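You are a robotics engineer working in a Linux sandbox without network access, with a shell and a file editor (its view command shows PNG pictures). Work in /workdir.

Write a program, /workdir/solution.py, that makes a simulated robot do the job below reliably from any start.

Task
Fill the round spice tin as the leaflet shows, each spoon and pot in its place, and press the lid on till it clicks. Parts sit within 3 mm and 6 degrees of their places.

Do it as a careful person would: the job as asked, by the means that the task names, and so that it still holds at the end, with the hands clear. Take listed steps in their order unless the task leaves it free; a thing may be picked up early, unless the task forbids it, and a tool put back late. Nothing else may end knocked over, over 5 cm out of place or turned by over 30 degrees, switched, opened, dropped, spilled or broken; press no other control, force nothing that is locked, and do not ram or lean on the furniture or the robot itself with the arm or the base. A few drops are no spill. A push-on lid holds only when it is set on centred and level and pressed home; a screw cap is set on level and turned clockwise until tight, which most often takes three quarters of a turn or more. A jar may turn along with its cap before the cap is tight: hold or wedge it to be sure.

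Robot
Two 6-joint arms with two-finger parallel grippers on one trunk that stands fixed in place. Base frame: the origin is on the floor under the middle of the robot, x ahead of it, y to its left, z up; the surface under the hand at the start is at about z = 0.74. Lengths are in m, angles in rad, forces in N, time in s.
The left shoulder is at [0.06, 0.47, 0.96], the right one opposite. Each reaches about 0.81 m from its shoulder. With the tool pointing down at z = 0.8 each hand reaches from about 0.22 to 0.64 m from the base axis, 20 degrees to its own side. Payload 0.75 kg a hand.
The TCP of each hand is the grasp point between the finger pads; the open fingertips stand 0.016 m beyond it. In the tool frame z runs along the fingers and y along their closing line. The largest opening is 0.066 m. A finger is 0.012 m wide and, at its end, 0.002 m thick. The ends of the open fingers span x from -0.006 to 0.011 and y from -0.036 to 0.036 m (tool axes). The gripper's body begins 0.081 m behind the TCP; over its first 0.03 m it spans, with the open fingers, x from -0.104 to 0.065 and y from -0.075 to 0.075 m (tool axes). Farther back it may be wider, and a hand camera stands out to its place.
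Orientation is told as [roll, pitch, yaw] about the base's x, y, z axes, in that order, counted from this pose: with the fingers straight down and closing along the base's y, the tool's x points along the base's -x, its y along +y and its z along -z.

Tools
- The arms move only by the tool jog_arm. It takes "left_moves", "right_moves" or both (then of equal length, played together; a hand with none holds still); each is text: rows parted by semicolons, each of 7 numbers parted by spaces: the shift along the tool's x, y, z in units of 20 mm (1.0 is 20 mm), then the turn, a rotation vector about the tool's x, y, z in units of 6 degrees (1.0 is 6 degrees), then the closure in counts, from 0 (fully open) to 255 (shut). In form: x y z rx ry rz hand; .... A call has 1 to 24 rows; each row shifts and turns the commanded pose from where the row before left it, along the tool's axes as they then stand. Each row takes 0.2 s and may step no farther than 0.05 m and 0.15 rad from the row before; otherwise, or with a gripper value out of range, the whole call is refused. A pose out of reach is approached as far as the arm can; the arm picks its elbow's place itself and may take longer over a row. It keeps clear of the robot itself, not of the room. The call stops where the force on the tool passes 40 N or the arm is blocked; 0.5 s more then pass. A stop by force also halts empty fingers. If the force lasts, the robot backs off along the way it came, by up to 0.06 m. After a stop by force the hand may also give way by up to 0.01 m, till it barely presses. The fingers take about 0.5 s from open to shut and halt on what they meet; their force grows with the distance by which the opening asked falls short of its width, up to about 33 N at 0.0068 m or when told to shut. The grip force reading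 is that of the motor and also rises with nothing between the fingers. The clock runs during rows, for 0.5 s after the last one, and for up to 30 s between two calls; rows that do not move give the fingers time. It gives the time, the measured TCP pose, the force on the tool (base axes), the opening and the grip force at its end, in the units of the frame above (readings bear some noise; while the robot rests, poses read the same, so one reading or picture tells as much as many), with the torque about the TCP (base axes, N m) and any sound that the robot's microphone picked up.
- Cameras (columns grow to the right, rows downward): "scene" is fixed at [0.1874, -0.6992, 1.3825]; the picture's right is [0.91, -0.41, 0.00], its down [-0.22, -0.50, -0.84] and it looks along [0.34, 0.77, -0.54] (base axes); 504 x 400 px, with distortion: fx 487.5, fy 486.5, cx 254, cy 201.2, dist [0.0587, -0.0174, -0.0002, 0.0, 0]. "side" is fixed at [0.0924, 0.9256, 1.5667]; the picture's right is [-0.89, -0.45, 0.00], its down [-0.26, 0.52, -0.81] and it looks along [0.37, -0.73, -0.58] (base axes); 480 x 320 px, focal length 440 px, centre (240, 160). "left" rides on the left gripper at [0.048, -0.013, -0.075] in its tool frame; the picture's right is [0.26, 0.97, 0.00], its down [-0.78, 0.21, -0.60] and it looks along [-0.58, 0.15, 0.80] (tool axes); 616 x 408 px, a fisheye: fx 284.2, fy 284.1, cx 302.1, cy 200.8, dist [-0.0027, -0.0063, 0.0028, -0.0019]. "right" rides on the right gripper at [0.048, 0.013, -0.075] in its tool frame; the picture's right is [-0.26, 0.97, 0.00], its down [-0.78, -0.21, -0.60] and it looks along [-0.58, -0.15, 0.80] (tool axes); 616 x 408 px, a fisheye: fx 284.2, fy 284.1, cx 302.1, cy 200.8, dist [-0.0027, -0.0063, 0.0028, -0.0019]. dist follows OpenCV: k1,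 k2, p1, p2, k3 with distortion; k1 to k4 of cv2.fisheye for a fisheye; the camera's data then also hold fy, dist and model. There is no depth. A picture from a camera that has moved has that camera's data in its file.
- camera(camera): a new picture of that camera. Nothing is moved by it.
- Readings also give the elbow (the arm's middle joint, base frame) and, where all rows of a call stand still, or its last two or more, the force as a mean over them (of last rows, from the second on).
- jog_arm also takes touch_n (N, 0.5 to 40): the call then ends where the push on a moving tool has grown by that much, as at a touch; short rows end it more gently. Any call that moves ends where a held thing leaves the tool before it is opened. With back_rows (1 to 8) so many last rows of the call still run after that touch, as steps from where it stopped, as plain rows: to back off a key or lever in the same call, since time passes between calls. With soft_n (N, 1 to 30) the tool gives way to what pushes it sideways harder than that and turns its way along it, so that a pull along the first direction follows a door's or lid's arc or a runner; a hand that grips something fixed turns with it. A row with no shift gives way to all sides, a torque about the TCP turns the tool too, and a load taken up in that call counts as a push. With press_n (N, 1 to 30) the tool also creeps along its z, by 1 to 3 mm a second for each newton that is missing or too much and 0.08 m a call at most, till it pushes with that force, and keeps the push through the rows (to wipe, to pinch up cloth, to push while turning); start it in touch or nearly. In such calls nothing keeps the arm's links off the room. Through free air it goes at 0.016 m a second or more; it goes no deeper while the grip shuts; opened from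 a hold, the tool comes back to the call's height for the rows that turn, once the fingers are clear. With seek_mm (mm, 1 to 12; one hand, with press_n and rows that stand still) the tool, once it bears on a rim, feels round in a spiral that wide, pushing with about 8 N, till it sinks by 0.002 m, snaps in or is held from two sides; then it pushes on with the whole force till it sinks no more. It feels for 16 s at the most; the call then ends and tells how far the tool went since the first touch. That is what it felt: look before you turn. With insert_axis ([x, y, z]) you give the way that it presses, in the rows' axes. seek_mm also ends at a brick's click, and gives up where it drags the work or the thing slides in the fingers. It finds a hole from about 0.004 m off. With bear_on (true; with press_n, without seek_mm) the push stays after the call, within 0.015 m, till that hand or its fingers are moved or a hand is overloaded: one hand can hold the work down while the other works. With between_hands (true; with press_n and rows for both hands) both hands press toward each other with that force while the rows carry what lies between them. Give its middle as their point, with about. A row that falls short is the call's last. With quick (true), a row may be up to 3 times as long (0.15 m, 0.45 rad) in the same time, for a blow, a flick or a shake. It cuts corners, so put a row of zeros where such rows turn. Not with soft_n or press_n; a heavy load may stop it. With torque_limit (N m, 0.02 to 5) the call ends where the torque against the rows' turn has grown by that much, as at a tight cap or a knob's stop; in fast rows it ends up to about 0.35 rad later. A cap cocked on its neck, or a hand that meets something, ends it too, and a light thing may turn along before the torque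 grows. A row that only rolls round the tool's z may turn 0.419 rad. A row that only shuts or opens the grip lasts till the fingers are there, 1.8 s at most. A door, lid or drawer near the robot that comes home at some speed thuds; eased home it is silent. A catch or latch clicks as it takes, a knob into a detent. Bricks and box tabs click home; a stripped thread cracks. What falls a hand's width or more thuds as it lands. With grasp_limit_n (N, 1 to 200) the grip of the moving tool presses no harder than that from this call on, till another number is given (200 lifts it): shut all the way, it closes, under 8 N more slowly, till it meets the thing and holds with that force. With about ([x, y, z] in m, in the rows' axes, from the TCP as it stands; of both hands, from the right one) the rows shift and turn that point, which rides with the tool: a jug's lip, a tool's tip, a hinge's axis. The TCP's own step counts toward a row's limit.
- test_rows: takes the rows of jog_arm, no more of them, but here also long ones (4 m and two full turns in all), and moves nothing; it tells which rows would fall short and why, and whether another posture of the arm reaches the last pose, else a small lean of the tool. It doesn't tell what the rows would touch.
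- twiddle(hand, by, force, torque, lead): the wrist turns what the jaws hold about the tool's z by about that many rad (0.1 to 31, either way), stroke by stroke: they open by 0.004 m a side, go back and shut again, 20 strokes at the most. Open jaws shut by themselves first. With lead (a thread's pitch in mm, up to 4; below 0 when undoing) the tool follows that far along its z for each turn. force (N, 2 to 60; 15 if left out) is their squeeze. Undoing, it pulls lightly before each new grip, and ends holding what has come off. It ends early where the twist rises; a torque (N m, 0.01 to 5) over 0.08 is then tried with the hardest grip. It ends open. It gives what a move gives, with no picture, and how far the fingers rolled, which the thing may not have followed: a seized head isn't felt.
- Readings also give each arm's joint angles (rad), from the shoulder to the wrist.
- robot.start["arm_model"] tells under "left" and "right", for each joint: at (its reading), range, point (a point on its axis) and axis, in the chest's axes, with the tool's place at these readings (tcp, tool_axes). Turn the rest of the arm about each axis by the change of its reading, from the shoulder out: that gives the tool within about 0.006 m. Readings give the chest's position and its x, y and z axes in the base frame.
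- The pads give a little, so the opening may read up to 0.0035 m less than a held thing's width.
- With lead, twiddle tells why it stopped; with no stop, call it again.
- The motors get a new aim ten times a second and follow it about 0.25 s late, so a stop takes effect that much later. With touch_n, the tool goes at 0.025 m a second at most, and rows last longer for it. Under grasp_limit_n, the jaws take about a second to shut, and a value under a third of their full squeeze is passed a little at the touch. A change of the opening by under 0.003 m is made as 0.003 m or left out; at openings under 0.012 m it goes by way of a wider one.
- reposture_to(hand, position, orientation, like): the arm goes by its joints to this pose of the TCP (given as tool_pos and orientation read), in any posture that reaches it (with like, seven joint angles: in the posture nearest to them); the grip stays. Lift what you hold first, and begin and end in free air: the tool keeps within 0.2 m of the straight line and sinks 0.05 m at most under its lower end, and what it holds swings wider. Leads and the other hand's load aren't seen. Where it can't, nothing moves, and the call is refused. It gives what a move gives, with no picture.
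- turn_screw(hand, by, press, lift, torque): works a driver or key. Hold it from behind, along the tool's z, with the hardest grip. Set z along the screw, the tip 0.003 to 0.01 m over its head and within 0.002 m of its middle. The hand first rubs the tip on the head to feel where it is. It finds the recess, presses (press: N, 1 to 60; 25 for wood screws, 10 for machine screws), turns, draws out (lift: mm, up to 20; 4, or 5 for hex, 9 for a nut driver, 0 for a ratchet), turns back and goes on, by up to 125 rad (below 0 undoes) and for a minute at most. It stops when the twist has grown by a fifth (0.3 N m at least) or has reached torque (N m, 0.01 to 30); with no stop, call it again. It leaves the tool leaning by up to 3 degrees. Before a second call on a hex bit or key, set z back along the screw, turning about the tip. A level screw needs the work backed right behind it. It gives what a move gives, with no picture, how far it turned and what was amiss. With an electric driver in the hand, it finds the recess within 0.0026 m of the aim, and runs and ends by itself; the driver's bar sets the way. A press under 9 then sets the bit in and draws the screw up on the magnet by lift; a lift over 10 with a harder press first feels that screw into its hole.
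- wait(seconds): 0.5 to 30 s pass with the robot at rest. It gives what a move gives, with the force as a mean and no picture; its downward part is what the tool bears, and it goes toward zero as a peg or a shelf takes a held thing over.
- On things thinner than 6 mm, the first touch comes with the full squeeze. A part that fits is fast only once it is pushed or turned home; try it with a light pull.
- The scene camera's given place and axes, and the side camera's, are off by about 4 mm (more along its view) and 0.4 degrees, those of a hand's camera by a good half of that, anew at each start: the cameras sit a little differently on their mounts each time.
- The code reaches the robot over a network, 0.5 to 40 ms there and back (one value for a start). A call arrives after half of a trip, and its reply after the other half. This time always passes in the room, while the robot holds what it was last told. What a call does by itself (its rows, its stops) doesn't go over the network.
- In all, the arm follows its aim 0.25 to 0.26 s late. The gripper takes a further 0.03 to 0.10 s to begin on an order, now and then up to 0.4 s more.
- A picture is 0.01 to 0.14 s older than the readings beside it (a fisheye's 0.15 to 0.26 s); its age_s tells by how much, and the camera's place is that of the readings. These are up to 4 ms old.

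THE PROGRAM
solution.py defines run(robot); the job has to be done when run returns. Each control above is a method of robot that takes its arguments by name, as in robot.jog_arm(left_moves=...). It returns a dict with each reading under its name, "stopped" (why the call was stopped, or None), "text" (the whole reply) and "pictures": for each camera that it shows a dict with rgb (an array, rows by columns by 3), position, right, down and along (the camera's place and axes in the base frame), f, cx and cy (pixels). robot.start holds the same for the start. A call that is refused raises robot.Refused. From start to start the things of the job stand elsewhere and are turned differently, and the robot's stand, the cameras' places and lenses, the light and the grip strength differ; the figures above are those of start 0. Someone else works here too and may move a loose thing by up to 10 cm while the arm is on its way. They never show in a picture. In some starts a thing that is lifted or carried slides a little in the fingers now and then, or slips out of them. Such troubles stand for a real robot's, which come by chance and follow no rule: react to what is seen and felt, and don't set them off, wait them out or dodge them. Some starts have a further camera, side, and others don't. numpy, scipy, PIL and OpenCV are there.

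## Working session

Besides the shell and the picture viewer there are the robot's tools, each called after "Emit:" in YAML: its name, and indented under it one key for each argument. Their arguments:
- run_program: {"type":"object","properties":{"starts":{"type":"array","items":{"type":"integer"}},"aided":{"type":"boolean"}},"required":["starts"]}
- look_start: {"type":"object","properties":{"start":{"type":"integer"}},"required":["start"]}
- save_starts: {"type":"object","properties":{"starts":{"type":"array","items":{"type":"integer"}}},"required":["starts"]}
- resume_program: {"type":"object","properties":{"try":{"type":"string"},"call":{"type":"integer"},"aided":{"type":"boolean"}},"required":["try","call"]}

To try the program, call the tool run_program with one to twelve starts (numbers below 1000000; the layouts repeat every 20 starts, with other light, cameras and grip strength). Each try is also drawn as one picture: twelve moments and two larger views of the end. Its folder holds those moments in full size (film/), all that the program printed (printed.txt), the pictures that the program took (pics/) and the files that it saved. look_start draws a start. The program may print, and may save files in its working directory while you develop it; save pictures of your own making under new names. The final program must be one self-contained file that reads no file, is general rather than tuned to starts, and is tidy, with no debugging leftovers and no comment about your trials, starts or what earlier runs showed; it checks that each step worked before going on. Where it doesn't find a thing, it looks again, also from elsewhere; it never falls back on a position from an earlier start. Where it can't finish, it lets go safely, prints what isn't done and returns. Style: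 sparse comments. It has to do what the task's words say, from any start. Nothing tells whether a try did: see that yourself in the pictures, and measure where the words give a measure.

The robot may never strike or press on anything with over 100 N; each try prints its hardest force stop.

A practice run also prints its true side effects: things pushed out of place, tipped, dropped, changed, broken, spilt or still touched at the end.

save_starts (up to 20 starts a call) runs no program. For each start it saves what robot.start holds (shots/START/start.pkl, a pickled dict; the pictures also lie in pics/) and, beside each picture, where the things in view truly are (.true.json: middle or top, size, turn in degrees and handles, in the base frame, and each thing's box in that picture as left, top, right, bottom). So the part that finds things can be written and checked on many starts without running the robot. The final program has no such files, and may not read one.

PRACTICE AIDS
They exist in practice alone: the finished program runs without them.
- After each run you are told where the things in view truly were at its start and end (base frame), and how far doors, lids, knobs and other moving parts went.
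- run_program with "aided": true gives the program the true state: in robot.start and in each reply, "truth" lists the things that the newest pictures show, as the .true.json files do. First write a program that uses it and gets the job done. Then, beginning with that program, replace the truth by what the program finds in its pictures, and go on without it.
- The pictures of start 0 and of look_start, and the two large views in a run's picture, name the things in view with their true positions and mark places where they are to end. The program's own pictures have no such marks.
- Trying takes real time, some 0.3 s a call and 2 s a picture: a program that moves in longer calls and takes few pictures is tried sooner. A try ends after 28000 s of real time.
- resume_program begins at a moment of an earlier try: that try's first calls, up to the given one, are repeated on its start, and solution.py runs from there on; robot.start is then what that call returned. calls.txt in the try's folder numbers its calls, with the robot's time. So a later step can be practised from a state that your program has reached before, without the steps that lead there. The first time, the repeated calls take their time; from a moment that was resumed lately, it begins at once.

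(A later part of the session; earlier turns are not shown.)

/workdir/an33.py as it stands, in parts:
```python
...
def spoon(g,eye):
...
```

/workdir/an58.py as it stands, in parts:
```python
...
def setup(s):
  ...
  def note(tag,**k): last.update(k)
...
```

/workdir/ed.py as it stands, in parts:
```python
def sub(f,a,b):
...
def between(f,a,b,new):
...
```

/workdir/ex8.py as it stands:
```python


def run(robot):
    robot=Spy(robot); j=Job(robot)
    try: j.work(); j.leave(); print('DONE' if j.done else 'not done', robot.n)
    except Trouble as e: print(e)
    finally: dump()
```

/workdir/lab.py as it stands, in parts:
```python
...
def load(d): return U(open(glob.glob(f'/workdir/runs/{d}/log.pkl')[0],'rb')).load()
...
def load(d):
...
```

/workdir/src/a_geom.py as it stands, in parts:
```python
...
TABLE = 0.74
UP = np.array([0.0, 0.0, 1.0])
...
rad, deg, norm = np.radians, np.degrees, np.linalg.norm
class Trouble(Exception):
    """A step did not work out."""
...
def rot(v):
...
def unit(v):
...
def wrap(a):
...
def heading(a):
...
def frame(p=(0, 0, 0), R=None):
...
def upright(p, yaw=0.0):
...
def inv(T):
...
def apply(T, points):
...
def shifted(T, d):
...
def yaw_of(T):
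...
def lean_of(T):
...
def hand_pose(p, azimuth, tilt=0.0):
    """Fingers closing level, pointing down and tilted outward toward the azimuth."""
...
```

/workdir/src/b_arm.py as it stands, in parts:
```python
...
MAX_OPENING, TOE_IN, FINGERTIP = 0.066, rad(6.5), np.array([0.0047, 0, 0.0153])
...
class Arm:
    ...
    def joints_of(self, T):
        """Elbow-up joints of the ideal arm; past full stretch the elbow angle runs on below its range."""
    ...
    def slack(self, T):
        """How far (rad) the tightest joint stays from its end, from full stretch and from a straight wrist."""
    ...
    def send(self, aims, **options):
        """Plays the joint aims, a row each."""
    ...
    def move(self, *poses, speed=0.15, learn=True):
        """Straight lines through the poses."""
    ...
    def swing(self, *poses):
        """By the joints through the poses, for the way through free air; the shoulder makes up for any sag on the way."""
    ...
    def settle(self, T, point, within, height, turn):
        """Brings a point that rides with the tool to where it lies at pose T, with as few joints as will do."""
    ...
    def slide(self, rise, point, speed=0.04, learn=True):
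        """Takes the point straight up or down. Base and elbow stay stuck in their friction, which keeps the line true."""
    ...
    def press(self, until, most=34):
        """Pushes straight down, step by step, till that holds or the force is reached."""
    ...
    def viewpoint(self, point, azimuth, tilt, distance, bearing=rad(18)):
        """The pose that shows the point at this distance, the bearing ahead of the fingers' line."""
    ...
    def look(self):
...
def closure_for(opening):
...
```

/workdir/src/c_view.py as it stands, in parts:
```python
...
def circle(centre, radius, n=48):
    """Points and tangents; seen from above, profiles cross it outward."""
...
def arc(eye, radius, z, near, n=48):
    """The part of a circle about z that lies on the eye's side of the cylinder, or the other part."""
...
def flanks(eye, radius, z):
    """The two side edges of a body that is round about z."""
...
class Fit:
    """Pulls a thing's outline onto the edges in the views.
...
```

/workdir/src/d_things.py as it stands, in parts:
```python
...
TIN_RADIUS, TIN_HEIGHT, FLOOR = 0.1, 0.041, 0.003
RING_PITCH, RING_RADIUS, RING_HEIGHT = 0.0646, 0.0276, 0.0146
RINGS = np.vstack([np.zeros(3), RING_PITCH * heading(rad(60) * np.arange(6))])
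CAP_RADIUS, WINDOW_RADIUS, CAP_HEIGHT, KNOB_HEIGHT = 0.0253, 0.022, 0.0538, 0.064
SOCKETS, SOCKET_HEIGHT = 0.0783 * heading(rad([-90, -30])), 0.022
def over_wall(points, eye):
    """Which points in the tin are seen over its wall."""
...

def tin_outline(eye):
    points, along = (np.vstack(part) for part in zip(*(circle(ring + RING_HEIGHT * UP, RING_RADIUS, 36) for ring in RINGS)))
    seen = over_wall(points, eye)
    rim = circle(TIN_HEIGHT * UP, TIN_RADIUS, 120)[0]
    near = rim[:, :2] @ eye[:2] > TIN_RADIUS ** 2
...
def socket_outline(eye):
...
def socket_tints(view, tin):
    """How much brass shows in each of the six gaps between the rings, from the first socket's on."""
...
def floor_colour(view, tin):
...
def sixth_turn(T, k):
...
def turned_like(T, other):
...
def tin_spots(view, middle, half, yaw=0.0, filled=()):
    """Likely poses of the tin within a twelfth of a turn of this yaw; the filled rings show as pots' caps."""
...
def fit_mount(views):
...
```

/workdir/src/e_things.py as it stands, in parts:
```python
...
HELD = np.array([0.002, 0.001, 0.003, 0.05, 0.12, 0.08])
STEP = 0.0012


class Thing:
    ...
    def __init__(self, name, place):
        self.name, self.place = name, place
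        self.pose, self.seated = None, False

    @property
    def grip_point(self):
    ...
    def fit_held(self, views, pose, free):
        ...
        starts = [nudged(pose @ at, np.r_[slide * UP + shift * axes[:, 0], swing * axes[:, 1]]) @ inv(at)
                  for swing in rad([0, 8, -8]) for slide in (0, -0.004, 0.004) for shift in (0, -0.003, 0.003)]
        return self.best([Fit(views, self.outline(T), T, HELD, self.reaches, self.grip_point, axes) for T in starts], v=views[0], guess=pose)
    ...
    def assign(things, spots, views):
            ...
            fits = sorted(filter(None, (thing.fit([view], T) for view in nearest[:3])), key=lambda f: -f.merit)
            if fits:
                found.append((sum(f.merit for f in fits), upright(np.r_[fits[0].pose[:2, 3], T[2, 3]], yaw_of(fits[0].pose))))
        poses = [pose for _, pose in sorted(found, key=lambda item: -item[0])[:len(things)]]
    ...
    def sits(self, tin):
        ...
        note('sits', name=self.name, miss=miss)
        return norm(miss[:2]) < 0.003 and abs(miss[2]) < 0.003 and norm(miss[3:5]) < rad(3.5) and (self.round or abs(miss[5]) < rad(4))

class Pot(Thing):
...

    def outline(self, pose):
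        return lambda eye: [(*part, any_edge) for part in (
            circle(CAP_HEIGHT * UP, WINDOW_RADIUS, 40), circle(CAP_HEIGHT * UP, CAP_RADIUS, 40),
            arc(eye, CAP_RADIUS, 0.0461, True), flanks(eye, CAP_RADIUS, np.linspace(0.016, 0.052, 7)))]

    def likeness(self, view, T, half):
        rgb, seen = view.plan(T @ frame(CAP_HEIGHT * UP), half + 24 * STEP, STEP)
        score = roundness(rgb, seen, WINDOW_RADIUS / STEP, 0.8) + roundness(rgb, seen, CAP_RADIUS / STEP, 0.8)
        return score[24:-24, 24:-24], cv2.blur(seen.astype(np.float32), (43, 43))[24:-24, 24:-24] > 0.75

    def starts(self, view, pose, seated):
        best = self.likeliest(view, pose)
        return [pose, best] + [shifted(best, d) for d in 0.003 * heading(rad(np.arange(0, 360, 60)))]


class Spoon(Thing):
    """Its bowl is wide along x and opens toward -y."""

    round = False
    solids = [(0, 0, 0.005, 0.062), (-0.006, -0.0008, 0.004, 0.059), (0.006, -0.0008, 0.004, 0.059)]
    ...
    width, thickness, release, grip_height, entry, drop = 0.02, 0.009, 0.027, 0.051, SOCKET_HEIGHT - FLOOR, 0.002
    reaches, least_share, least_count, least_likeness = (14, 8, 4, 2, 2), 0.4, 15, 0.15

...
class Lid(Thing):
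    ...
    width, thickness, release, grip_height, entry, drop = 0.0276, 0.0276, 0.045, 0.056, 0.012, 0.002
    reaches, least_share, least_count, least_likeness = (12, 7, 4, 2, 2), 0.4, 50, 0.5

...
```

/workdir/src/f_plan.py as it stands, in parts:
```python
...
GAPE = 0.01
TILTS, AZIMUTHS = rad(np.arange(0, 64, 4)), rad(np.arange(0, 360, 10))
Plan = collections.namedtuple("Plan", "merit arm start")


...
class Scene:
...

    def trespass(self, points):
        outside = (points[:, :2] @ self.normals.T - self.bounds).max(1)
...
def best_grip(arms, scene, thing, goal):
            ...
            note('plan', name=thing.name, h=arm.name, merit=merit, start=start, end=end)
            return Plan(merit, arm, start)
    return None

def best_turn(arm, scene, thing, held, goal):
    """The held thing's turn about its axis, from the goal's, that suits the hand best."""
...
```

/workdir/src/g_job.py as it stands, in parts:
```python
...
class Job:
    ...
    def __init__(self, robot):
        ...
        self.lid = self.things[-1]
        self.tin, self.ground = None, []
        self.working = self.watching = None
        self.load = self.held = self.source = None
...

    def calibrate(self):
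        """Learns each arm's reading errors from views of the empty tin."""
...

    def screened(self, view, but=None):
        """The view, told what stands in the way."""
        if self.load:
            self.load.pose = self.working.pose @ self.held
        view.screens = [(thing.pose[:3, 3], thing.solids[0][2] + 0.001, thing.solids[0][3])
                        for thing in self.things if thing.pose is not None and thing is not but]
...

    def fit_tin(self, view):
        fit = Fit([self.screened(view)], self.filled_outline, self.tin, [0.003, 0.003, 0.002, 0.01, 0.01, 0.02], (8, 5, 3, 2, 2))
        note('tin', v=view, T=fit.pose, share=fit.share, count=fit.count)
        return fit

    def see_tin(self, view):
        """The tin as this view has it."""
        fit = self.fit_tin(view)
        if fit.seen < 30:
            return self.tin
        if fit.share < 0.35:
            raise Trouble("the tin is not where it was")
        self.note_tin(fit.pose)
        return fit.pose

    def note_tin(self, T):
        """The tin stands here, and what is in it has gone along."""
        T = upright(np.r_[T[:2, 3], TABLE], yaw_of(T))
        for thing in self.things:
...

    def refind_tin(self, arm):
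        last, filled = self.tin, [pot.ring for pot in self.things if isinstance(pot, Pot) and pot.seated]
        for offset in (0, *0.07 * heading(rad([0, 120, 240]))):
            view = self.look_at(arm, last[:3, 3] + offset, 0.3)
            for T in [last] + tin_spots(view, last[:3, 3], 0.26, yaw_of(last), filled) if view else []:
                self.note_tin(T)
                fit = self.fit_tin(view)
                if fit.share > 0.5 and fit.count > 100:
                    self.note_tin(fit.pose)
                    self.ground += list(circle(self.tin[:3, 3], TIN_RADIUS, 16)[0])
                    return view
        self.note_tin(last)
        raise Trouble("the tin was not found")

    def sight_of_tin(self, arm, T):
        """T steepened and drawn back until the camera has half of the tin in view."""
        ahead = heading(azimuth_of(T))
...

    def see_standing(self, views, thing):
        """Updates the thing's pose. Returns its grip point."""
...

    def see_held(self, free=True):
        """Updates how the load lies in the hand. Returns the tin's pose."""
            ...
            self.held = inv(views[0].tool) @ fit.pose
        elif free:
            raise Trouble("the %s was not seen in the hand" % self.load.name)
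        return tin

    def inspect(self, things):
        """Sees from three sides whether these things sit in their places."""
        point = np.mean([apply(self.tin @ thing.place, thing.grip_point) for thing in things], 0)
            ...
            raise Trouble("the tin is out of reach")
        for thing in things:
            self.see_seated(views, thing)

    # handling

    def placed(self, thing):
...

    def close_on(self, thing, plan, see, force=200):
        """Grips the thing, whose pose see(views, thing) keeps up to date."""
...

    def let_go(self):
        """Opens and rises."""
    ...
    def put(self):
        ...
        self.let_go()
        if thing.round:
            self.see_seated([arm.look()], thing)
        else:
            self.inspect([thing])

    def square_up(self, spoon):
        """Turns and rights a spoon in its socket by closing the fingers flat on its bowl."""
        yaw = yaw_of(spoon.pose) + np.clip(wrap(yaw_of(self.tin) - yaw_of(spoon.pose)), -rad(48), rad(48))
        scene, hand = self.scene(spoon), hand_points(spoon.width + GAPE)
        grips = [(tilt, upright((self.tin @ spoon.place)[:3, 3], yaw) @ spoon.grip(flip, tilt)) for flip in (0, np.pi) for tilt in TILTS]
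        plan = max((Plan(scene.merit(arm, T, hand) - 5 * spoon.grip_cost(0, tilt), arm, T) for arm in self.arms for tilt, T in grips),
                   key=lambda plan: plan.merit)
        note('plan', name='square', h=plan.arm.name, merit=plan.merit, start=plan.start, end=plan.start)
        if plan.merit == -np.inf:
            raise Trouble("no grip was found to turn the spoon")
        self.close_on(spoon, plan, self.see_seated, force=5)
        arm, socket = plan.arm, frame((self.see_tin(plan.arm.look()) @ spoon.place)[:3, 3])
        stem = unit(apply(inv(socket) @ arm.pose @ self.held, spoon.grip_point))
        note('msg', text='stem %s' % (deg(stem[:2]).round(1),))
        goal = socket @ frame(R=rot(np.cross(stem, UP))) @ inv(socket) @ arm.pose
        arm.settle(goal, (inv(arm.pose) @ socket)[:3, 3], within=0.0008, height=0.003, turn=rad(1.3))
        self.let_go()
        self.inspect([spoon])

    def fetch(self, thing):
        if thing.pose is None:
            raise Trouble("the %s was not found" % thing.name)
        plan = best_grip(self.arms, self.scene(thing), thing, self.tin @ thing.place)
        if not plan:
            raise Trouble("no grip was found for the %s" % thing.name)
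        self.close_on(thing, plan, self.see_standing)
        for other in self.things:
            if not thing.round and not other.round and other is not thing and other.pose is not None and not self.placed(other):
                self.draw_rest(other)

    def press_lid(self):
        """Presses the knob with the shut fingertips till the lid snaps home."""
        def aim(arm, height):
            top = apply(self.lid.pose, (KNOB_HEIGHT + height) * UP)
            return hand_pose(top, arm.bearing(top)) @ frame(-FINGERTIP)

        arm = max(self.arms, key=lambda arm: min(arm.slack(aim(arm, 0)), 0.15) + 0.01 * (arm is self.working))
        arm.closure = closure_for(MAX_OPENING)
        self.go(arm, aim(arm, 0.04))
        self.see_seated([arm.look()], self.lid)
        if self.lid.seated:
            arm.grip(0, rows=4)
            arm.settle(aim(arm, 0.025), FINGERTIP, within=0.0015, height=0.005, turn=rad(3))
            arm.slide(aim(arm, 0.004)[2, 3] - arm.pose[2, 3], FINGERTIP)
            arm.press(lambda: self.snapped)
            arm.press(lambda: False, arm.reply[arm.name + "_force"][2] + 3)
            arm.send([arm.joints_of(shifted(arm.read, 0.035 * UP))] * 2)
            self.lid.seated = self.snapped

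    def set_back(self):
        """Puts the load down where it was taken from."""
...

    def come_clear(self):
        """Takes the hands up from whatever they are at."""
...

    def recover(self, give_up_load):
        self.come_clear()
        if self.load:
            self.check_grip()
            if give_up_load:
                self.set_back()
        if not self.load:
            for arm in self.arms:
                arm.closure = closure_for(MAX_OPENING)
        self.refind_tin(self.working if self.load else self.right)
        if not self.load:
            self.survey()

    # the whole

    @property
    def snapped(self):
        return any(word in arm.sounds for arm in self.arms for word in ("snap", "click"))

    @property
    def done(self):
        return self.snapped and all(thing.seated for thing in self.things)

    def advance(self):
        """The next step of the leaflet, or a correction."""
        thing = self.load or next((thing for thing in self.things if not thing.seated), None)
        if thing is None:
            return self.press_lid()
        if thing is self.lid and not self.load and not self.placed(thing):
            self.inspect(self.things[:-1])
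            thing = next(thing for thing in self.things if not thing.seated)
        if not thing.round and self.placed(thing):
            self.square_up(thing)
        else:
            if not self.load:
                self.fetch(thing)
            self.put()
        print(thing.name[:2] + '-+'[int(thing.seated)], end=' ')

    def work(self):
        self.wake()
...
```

```bash
cd /workdir && cat > e1.py <<'E'
from ed import *
# tin outline: only the empty rings
sub('d_things.py','''def tin_outline(eye):
    points, along = (np.vstack(part) for part in zip(*(circle(ring + RING_HEIGHT * UP, RING_RADIUS, 36) for ring in RINGS)))
    seen = over_wall(points, eye)
''','''def tin_outline(eye, filled=()):
    points, along = (np.vstack(part) for part in zip(*(circle(ring + RING_HEIGHT * UP, RING_RADIUS, 36) for ring in RINGS)))
    seen = over_wall(points, eye) & ~np.isin(np.arange(len(points)) // 36, filled)
''')
# things
sub('e_things.py','''        self.pose, self.seated = None, False

''','''        self.pose, self.seated, self.tries = None, False, 0

''')
sub('e_things.py','''for slide in (0, -0.004, 0.004) for shift in (0, -0.003, 0.003)]''','''for slide in (0, -0.004, 0.004, -0.009, -0.014) for shift in (0, -0.003, 0.003)]''')
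sub('e_things.py','''            if fits:
                found''','''            if fits and max(f.share for f in fits) > 0.5:
                found''')
sub('e_things.py','''abs(miss[2]) < 0.003 and''','''abs(miss[2]) < 0.005 and''')
sub('e_things.py','(12, 7, 4, 2, 2), 0.4, 50, 0.5','(12, 7, 4, 2, 2), 0.27, 30, 0.5')
sub('e_things.py','(14, 8, 4, 2, 2), 0.4, 15, 0.15','(14, 8, 4, 2, 2), 0.37, 15, 0.15')
sub('e_things.py','''    def outline(self, pose):
        return lambda eye: [(*part, any_edge) for part in (
            circle(CAP_HEIGHT * UP, WINDOW_RADIUS, 40), circle(CAP_HEIGHT * UP, CAP_RADIUS, 40),
            arc(eye, CAP_RADIUS, 0.0461, True), flanks(eye, CAP_RADIUS, np.linspace(0.016, 0.052, 7)))]
''','''    def outline(self, pose):
        return lambda eye: [(*part, any_edge) for part in (
            circle(CAP_HEIGHT * UP, WINDOW_RADIUS, 40), circle(CAP_HEIGHT * UP, CAP_RADIUS, 40),
            arc(eye, CAP_RADIUS, 0.0461, True), flanks(eye, CAP_RADIUS, np.linspace(0.016, 0.052, 7)))]

    def loose_grips(self):
        """Hand poses that take it by its sides or its ends however it lies, each with its point between the pads."""
        axis = self.pose[:3, 2]
        for azimuth, tilt in itertools.product(AZIMUTHS, LEANS):
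            R = hand_pose(np.zeros(3), azimuth, tilt)[:3, :3]
            along = R[:, 1] @ axis
            if abs(along) < 0.3:
                line, point = unit(R[:, 1] - along * axis), (0.027 - 0.019 * np.clip(1.4 * R[:, 2] @ axis, -1, 1)) * UP
            elif abs(along) > 0.93:
                line, point = np.sign(along) * axis, 0.027 * UP - 0.014 * R[:, 2] @ self.pose[:3, :3]
            else:
                continue
            yield frame(apply(self.pose, point), rot(np.cross(R[:, 1], line)) @ R) @ frame(-self.pad), point
''')
sub('e_things.py','''STEP = 0.0012
''','''STEP = 0.0012
TILTS, LEANS, AZIMUTHS = rad(np.arange(0, 64, 4)), rad(np.arange(-48, 60, 8)), rad(np.arange(0, 360, 10))
''')
# planner
sub('f_plan.py','''TILTS, AZIMUTHS = rad(np.arange(0, 64, 4)), rad(np.arange(0, 360, 10))
Plan = collections.namedtuple("Plan", "merit arm start")
''','''# The hand takes the thing at pose start, with the tool's point pad at the thing's point, and lets go at pose end.
Plan = collections.namedtuple("Plan", "merit arm start end pad point")
''')
sub('f_plan.py','return Plan(merit, arm, start)','return Plan(merit, arm, start, end, thing.pad, thing.grip_point)')
sub('f_plan.py','''    def trespass(self, points):''','''    def room(self, spot):
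        """The radius of the free circle about a spot of the table."""
        beyond = (self.normals @ spot[:2] - self.bounds).max()
        return min([0.02 - beyond] + [norm(inv(back)[:2, 3] - spot[:2]) - outer for back, _, outer, _ in self.solids])

    def trespass(self, points):''')
sub('f_plan.py','''def best_turn(''','''def free_spot(arms, scene):
    """A roomy spot of the table that both arms reach."""
    def merit(spot):
        return min(scene.room(spot), 0.075) - 0.3 * max(norm(spot[:2] - arm.shoulder[:2]) for arm in arms) - (scene.room(spot) < 0.04)
    return max(box(np.arange(0.28, 0.54, 0.01), np.arange(-0.16, 0.17, 0.01), [TABLE]), key=merit)


def best_relay(arms, scene, pot):
    """A way to stand a pot on a free spot, or failing that to lay it there."""
    spot, hand, options = free_spot(arms, scene), hand_points(pot.width + GAPE), []
    for arm in arms:
        ends = [hand_pose(spot + 0.035 * UP, azimuth, tilt) @ frame(-pot.pad) for azimuth in AZIMUTHS for tilt in LEANS]
        merits, turns = np.array([scene.merit(arm, T, hand) - 0.6 * tilt_of(T) ** 2 for T in ends]), np.array(ends)[:, :3, :3]
        for start, point in pot.loose_grips():
            first = scene.merit(arm, start, hand) - 0.6 * tilt_of(start) ** 2
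            lean = np.arccos((turns @ (inv(start) @ pot.pose)[:3, 2])[:, 2].clip(-1, 1))
            totals = first + merits - np.select([lean < rad(30), np.abs(lean - rad(90)) < rad(20)], [8 * lean, 12 + np.abs(lean - rad(90))], np.inf)
            options += [(totals[k], arm, start, turns[k], point) for k in np.argsort(-totals)[:8] if totals[k] > -np.inf]
    for merit, arm, start, R, point in sorted(options, key=lambda option: -option[0])[:300]:
        lying = frame(R=R) @ inv(start) @ pot.pose
        height = 0.027 * abs(lying[2, 2]) + CAP_RADIUS * np.sin(lean_of(lying)) + 0.0015
        end = frame(spot + height * UP - apply(lying, 0.027 * UP), R)
        if scene.merit(arm, end, hand) > -np.inf and passable(arm, carry_path(arm, start, end, max(start[2, 3], end[2, 3]) + 0.08)):
            note('plan', name='relay', h=arm.name, merit=merit, start=start, end=end)
            return Plan(merit, arm, start, end, pot.pad, point)
    return None


def best_pinch(arms, scene, spoon, goal):
    """A grip with the fingertips on the top of a spoon's bowl, over the pots, that turns it like the goal."""
    point, hand = 0.056 * UP, hand_points(spoon.width + GAPE)
    grips = [goal @ hand_pose(point, flip, tilt) @ frame(-FINGERTIP) for flip in (0, np.pi) for tilt in TILTS[:10]]
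    plan = max((Plan(scene.merit(arm, T, hand) - 6 * tilt_of(T), arm, T, T, FINGERTIP, point) for arm in arms for T in grips),
               key=lambda plan: plan.merit)
    note('plan', name='square', h=plan.arm.name, merit=plan.merit, start=plan.start, end=plan.start)
    return plan if plan.merit > -np.inf else None


def best_turn(''')
# job
between('g_job.py','    def calibrate(self):','    def screened(','''    def sights(self, arm, tin):
        """Views of the empty tin from all round, each with its fit."""
        middle, views = tin[:3, 3] + RING_HEIGHT * UP, []
        for azimuth, tilt, distance, bearing in SIGHTS:
            T = arm.viewpoint(middle, arm.bearing(middle) + rad(azimuth), rad(tilt), distance, rad(bearing))
            if arm.slack(T) > 0.02:
                arm.swing(T) if views else self.go(arm, T)
                views.append(arm.look())
        if len(views) < 4:
            raise Trouble("the tin is out of the %s hand's sight" % arm.name)
        arm.mount, sights = fit_mount(views), []
        for view in views:
            view.mount = arm.mount
            fit = find_tin(view, middle, 0.16)
            note('cal', h=arm.name, v=view, T=fit and fit.pose, w=fit and fit.weight, share=fit and fit.share)
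            if fit:
                fit.pose = turned_like(fit.pose, tin)
                sights.append((arm, view, fit))
        if len(sights) < 4:
            raise Trouble("the %s hand had too few views of the tin" % arm.name)
        arm.white = np.median([floor_colour(view, fit.pose) for _, view, fit in sights], 0)
        return sights

    def calibrate(self):
        """Learns each arm's reading errors from views of the empty tin, which must stand still meanwhile."""
        tin = self.search_tin()
        sights = self.sights(self.right, tin) + self.sights(self.left, tin)
        _, first_view, first = sights[0]
        self.go(self.right, first_view.tool)
        last = find_tin(self.right.look(), tin[:3, 3], 0.16)
        note('msg', text='tin again %s' % (last and (1e3 * (last.pose - first.pose)[:3, 3]).round(1)))
        if not last or norm((last.pose - first.pose)[:2, 3]) > 0.005:
            raise Trouble("the tin was moved")
        tin, misses = fit_errors(self.arms, sights, tin)
        tints = np.nanmedian([socket_tints(view, fit.pose) for _, view, fit in sights], 0)
        self.tin = sixth_turn(tin, np.minimum(tints, np.roll(tints, -1)).argmax())
        self.ground += list(circle(self.tin[:3, 3], TIN_RADIUS, 16)[0])
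        note('calib', tin=self.tin, misses=misses, tints=tints, errors=[a.errors for a in self.arms])

    def survey(self):
        """Finds everything that is not yet in its place, each time from a little elsewhere."""
        views, offset = [], 0.025 * (self.surveys > 0) * heading(2.4 * self.surveys) + (TABLE + 0.04) * UP
        self.surveys += 1
        for arm in sorted(self.arms, key=lambda arm: arm is not self.working):
            views += [self.look_at(arm, offset + [x, y * np.sign(arm.shoulder[1]), 0]) for x, y in SURVEY]
        views = [view for view in views if view]
        for v in views: note('survey', v=v)
        loose = [thing for thing in self.things if not self.placed(thing)]
        taken = [thing.pose[:2, 3] for thing in self.things if self.placed(thing)] + list(apply(self.tin, SOCKETS)[:, :2])
        for kind in (Spoon, Pot, Lid):
            things = [thing for thing in loose if isinstance(thing, kind)]
            if not things:
                continue
            spots = [(score, T) for score, T in spots_of(things[0], views, 14) if all(norm(T[:2, 3] - p) > 0.015 for p in taken)]
            for thing, pose in zip(things, kind.assign(things, spots, views)):
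                thing.pose, thing.seated = pose, False
                if pose is not None:
                    self.ground += list(circle(pose[:3, 3], thing.solids[0][2] + 0.005, 16)[0])
        note('found', poses={t.name + str(i): t.pose for i, t in enumerate(self.things)})

    @property
    def filled(self):
        return [pot.ring for pot in self.things if isinstance(pot, Pot) and pot.seated]

    def filled_outline(self, eye):
        """The edges of the tin and of the pots in it."""
        edges = tin_outline(eye, self.filled) + socket_outline(eye)
        for pot in self.things:
            if pot.seated and isinstance(pot, Pot):
                T = inv(self.tin) @ pot.pose
                edges += [(apply(T, points), along @ T[:3, :3].T, response) for points, along, response in pot.outline(T)(eye)[:2]]
        return edges

''')
between('g_job.py','    def fit_tin(','    def note_tin(','''    def fit_tin(self, view):
        """Two fits: of all that is seen of the tin and its pots, and from there of the tin's own edges."""
        whole = Fit([self.screened(view)], self.filled_outline, self.tin, [0.003, 0.003, 0.002, 0.01, 0.01, 0.02], (8, 5, 3, 2, 2))
        own = Fit([view], lambda eye: tin_outline(eye, self.filled), whole.pose, [0.0003] * 3 + [0.002] * 3, (2,))
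        note('tin', v=view, T=own.pose, share=own.share, count=own.count, whole=whole.count)
        return whole, own

    def see_tin(self, view):
        """The tin as this view has it."""
        _, own = self.fit_tin(view)
        if own.seen < 25:
            return self.tin
        if own.share < 0.33:
            raise Trouble("the tin is not where it was")
        self.note_tin(own.pose)
        return own.pose

''')
between('g_job.py','    def refind_tin(','    def sight_of_tin(','''    def refind_tin(self, arm):
        last = self.tin
        for offset in (0, *0.07 * heading(rad([0, 120, 240]))):
            view, fits = self.look_at(arm, last[:3, 3] + offset, 0.3), []
            for T in [last] + tin_spots(view, last[:3, 3], 0.26, yaw_of(last), self.filled) if view else []:
                self.note_tin(T)
                fits.append(self.fit_tin(view))
            fits = [(whole.count, own.pose) for whole, own in fits if own.share > 0.42 and own.count > 35]
            if fits:
                self.note_tin(max(fits, key=lambda fit: fit[0])[1])
                self.ground += list(circle(self.tin[:3, 3], TIN_RADIUS, 16)[0])
                return
        self.note_tin(last)
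        raise Trouble("the tin was not found")

''')
between('g_job.py','    def see_standing(','    def see_held(','''    def see_loose(self, views, thing):
        """Updates the pose of a thing that is to be picked up."""
        fit = thing.fit([self.screened(view, thing) for view in views], thing.pose)
        if not fit:
            thing.pose = None
            raise Trouble("the %s is not where it was" % thing.name)
        thing.pose = fit.pose

    def see_seated(self, views, thing):
        """Updates the pose of a thing in its place, and whether it sits well. Returns whether it was seen."""
        tin = self.aligned(views, thing)
        fit = thing.fit(views, upright((tin @ thing.place)[:3, 3], yaw_of(thing.pose)), seated=True)
        if fit:
            thing.pose = fit.pose
        thing.seated = bool(fit) and thing.sits(tin)
        return bool(fit)

''')
sub('g_job.py','''        elif free:
            raise Trouble("the %s was not seen in the hand" % self.load.name)
''','''        elif free:
            name = self.load.name
            if self.load.round:
                self.set_down(self.source)
            raise Trouble("the %s was not seen in the hand" % name)
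''')
sub('g_job.py','''        for thing in things:
            self.see_seated(views, thing)
''','''        for thing in things:
            if not self.see_seated(views, thing):
                thing.pose = None
                raise Trouble("the %s is not in its place" % thing.name)
''')
between('g_job.py','    def close_on(','    def let_go(','''    def close_on(self, thing, plan, see, force=200, height=0.003):
        """Grips the thing, whose pose see(views, thing) keeps up to date."""
        def aim(rise):
            return frame(apply(thing.pose, plan.point) + rise * UP, plan.start[:3, :3]) @ frame(-plan.pad)

        arm = plan.arm
        arm.closure = closure_for(thing.width + GAPE)
        self.go(arm, aim(HOVER))
        see([arm.look()], thing)
        arm.settle(aim(0.035), plan.pad, within=0.001, height=0.004, turn=rad(2))
        arm.slide(apply(thing.pose, plan.point)[2] - apply(arm.pose, plan.pad)[2], plan.pad, 0.06)
        see([arm.look()], thing)
        arm.settle(aim(0), plan.pad, within=0.001, height=height, turn=rad(4))
        arm.grip(0, rows=5 if force > 8 else 12, grasp_limit_n=force)
        thing.seated = False
        held = inv(arm.pose) @ thing.gripped(arm.pose, arm.opening)
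        note('gripped', name=thing.name, opening=arm.opening, held=held)
        if not thing.thickness - 0.007 < arm.opening < thing.width + 0.005:
            raise Trouble("the %s was not gripped" % thing.name)
        self.load, self.source = thing, arm.pose
        self.held = shifted(held, [0, -apply(held, plan.point)[1], 0])

''')
sub('g_job.py','''        if thing.round:
            self.see_seated([arm.look()], thing)
        else:
            self.inspect([thing])
''','''        if isinstance(thing, Pot):
            self.see_seated([arm.look()], thing)
        if not thing.seated:
            self.inspect([thing])
''')
between('g_job.py','    def square_up(','    def press_lid(','''    def square_up(self, spoon):
        """Turns a spoon in its socket by pinching its bowl, and rights it by bringing the bowl over the socket."""
        yaw = yaw_of(spoon.pose) + np.clip(wrap(yaw_of(self.tin) - yaw_of(spoon.pose)), -rad(48), rad(48))
        plan = best_pinch(self.arms, self.scene(spoon), spoon, upright((self.tin @ spoon.place)[:3, 3], yaw))
        if not plan:
            raise Trouble("no grip was found to turn the spoon")
        self.close_on(spoon, plan, self.see_seated, force=5, height=0.0015)
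        arm = plan.arm
        miss = (self.tin @ spoon.place)[:3, 3] - apply(arm.pose @ self.held, plan.point)
        note('msg', text='miss %s' % (1e3 * miss[:2]).round(1))
        arm.settle(shifted(arm.pose, miss * [1, 1, 0]), plan.pad, within=0.0007, height=0.002, turn=rad(2))
        self.let_go()
        self.inspect([spoon])

    def take_spoon(self, spoon, plan):
        """Turns the spoon to face the fingers first and holds it upright, since a canted one carries its rest along."""
        arm, foot = plan.arm, None
        if abs(spoon.spin(azimuth_of(plan.start) - yaw_of(spoon.pose))) > rad(15):
            self.close_on(spoon, plan, self.see_loose, force=5)
            foot = apply(spoon.pose, plan.point) - plan.point
            self.let_go()
        self.close_on(spoon, plan, self.see_loose)
        if foot is not None:
            stem = unit(apply(arm.pose @ self.held, plan.point) - foot)
            note('msg', text='stem %s' % (deg(stem[:2]).round(1),))
            goal = frame(foot, rot(np.cross(stem, UP))) @ frame(-foot) @ arm.pose
            arm.settle(goal, apply(inv(arm.pose), foot), within=0.0015, height=0.003, turn=rad(2.5))
        for other in self.things:
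            if not other.round and other is not spoon and other.pose is not None and not self.placed(other):
                self.draw_rest(other)

    def relay(self, pot):
        """Moves a pot to a free spot, from where it is easier to put in its place."""
        plan = best_relay(self.arms, self.scene(pot), pot)
        if not plan:
            raise Trouble("no grip was found for the %s" % pot.name)
        self.close_on(pot, plan, self.see_loose)
        self.set_down(plan.end)

    def fetch(self, thing):
        """Picks the thing up, or brings it nearer to that."""
        if thing.pose is None:
            raise Trouble("the %s was not found" % thing.name)
        plan = best_grip(self.arms, self.scene(thing), thing, self.tin @ thing.place)
        if isinstance(thing, Pot) and (not plan or plan.merit < -4.5 and thing.tries == 1):
            self.relay(thing)
        elif not plan:
            raise Trouble("no grip was found for the %s" % thing.name)
        elif thing.round:
            self.close_on(thing, plan, self.see_loose)
        else:
            self.take_spoon(thing, plan)

''')
between('g_job.py','    def set_back(','    def come_clear(','''    def set_down(self, T):
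        """Carries the load to where the hand has this pose, and lets go."""
        arm, foot = self.working, self.held[:3, 3]
        height = max(arm.pose[2, 3], CLEAR_HEIGHT + 0.04)
        arm.slide(min(height - arm.pose[2, 3], 0.025), foot, 0.06)
        arm.swing(*carry_path(arm, arm.pose, T, height))
        arm.move(shifted(T, 0.035 * UP), speed=0.08)
        arm.settle(shifted(T, 0.03 * UP), foot, within=0.0015, height=0.004, turn=rad(3))
        arm.slide(T[2, 3] + 0.001 - arm.pose[2, 3], foot, learn=False)
        self.check_grip()
        self.let_go()

''')
sub('g_job.py','''            if give_up_load:
                self.set_back()''','''            if give_up_load:
                self.set_down(self.source)''')
sub('g_job.py','''        if self.load:
            self.set_back()
''','''        if self.load:
            self.set_down(self.source)
''')
sub('g_job.py','''        self.tin, self.ground = None, []
''','''        self.tin, self.ground, self.surveys = None, [], 0
''')
sub('g_job.py','''        self.see_seated([arm.look()], self.lid)
        if self.lid.seated:
            arm.grip(0, rows=4)
            arm.settle(aim(arm, 0.025), FINGERTIP, within=0.0015, height=0.005, turn=rad(3))
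            arm.slide(aim(arm, 0.004)[2, 3] - arm.pose[2, 3], FINGERTIP)
            arm.press(lambda: self.snapped)
            arm.press(lambda: False, arm.reply[arm.name + "_force"][2] + 3)
            arm.send([arm.joints_of(shifted(arm.read, 0.035 * UP))] * 2)
            self.lid.seated = self.snapped
''','''        self.lid.seated = False
        if not self.see_seated([arm.look()], self.lid):
            raise Trouble("the lid is not where it was")
        arm.grip(0, rows=4)
        arm.settle(aim(arm, 0.025), FINGERTIP, within=0.0015, height=0.005, turn=rad(3))
        arm.slide(aim(arm, 0.005)[2, 3] - arm.pose[2, 3], FINGERTIP)
        arm.press(lambda: self.snapped)
        arm.press(lambda: False, arm.reply[arm.name + "_force"][2] + 3)
        arm.send([arm.joints_of(shifted(arm.read, 0.035 * UP))] * 2)
        self.lid.seated = self.snapped
''')
between('g_job.py','    def recover(',None,'''    def recover(self, give_up_load):
        self.come_clear()
        if self.load:
            self.check_grip()
            if give_up_load:
                self.set_down(self.source)
        if not self.load:
            for arm in self.arms:
                arm.closure = closure_for(MAX_OPENING)
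        if self.tin is not None:
            self.refind_tin(self.working if self.load else self.right)
            if not self.load:
                self.survey()

    # the whole

    @property
    def snapped(self):
        return any(word in arm.sounds for arm in self.arms for word in ("snap", "click"))

    def pending(self):
        """The first thing of the leaflet that still needs work; a spoon that stays askew in its socket is left so."""
        return next((thing for thing in self.things
                     if not thing.seated and (thing.round or thing.tries < 10 or not self.placed(thing))), None)

    def advance(self):
        """The next step of the leaflet, or a correction."""
        if self.tin is None:
            self.calibrate()
            return self.survey()
        if self.pending() is self.lid and not self.load and not self.placed(self.lid):
            self.inspect(self.things[:-1])
        thing = self.load or self.pending()
        if thing is None:
            return self.press_lid()
        thing.tries += 1
        if not thing.round and self.placed(thing):
            self.square_up(thing)
        elif not self.load:
            self.fetch(thing)
        if self.load:
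            self.put()
        print(thing.name[:2] + '-+'[int(thing.seated)], end=' ')

    def work(self):
        self.wake()
        troubles, in_a_row = 0, 0
        for _ in range(70):
            if self.snapped or troubles > 4 or in_a_row > 2:
                break
            try:
                if in_a_row:
                    self.recover(in_a_row > 2)
                self.advance()
                in_a_row = 0
            except Trouble as trouble:
                print(trouble, self.robot.n)
                note('msg', text=str(trouble))
                troubles, in_a_row = troubles + 1, in_a_row + 1

    def leave(self):
        self.come_clear()
        if self.load:
            self.set_down(self.source)
        if self.working:
            self.park(self.working)
''')
E
python3 e1.py && sed -i "s/'DONE' if j.done/'DONE' if j.snapped/" ex8.py && sh mk.sh ex8.py && cat > an60.py <<'E'
from an58 import *
for s in (0,8):
    arms,tin,things,ground=setup(s)
    for th in things[:-1]:
        sc=Scene(tin,[t for t in things if t is not th],ground)
        if th.name[:3] in('chi','cor'):
            t=time.time(); p=best_relay(arms,sc,th); t=time.time()-t
            th.pose=p.end@inv(p.start)@th.pose; q=best_grip(arms,sc,th,tin@th.place)
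            print(s,th.name,'%.1fs'%t,p.arm.name,round(p.merit,1),deg(tilt_of(p.start)).round(),th.pose[:3,3],deg(lean_of(th.pose)),'->',q.arm.name,round(q.merit,1),deg(tilt_of(q.start)).round())
        th.pose=tin@th.place
    for sp in things[:2]:
        p=best_pinch(arms,Scene(tin,[t for t in things if t is not sp],ground),sp,sp.pose); print(p.arm.name,p.merit,tilt_of(p.start))
E
python3 an60.py
```

```text
0 chilli pot 1.1s left -0.5 24.0 [0.32 0.01 0.74] 8.537736462515939e-07 -> right -2.6 0.0
0 coriander pot 1.1s left -1.2 -24.0 [0.32 0.01 0.74] 8.537736462515939e-07 -> right -2.9 4.0
right -2.6859618691237808 0.0
right -2.6994597464723147 0.0
8 chilli pot 1.0s left -0.7 24.0 [0.33 0.04 0.74] 8.537736462515939e-07 -> right -3.2 28.0
8 coriander pot 1.1s left -0.7 -24.0 [0.33 0.04 0.74] 8.537736462515939e-07 -> right -2.9 24.0
right -2.673485041365636 0.0
right -2.7050677876849 0.0
```

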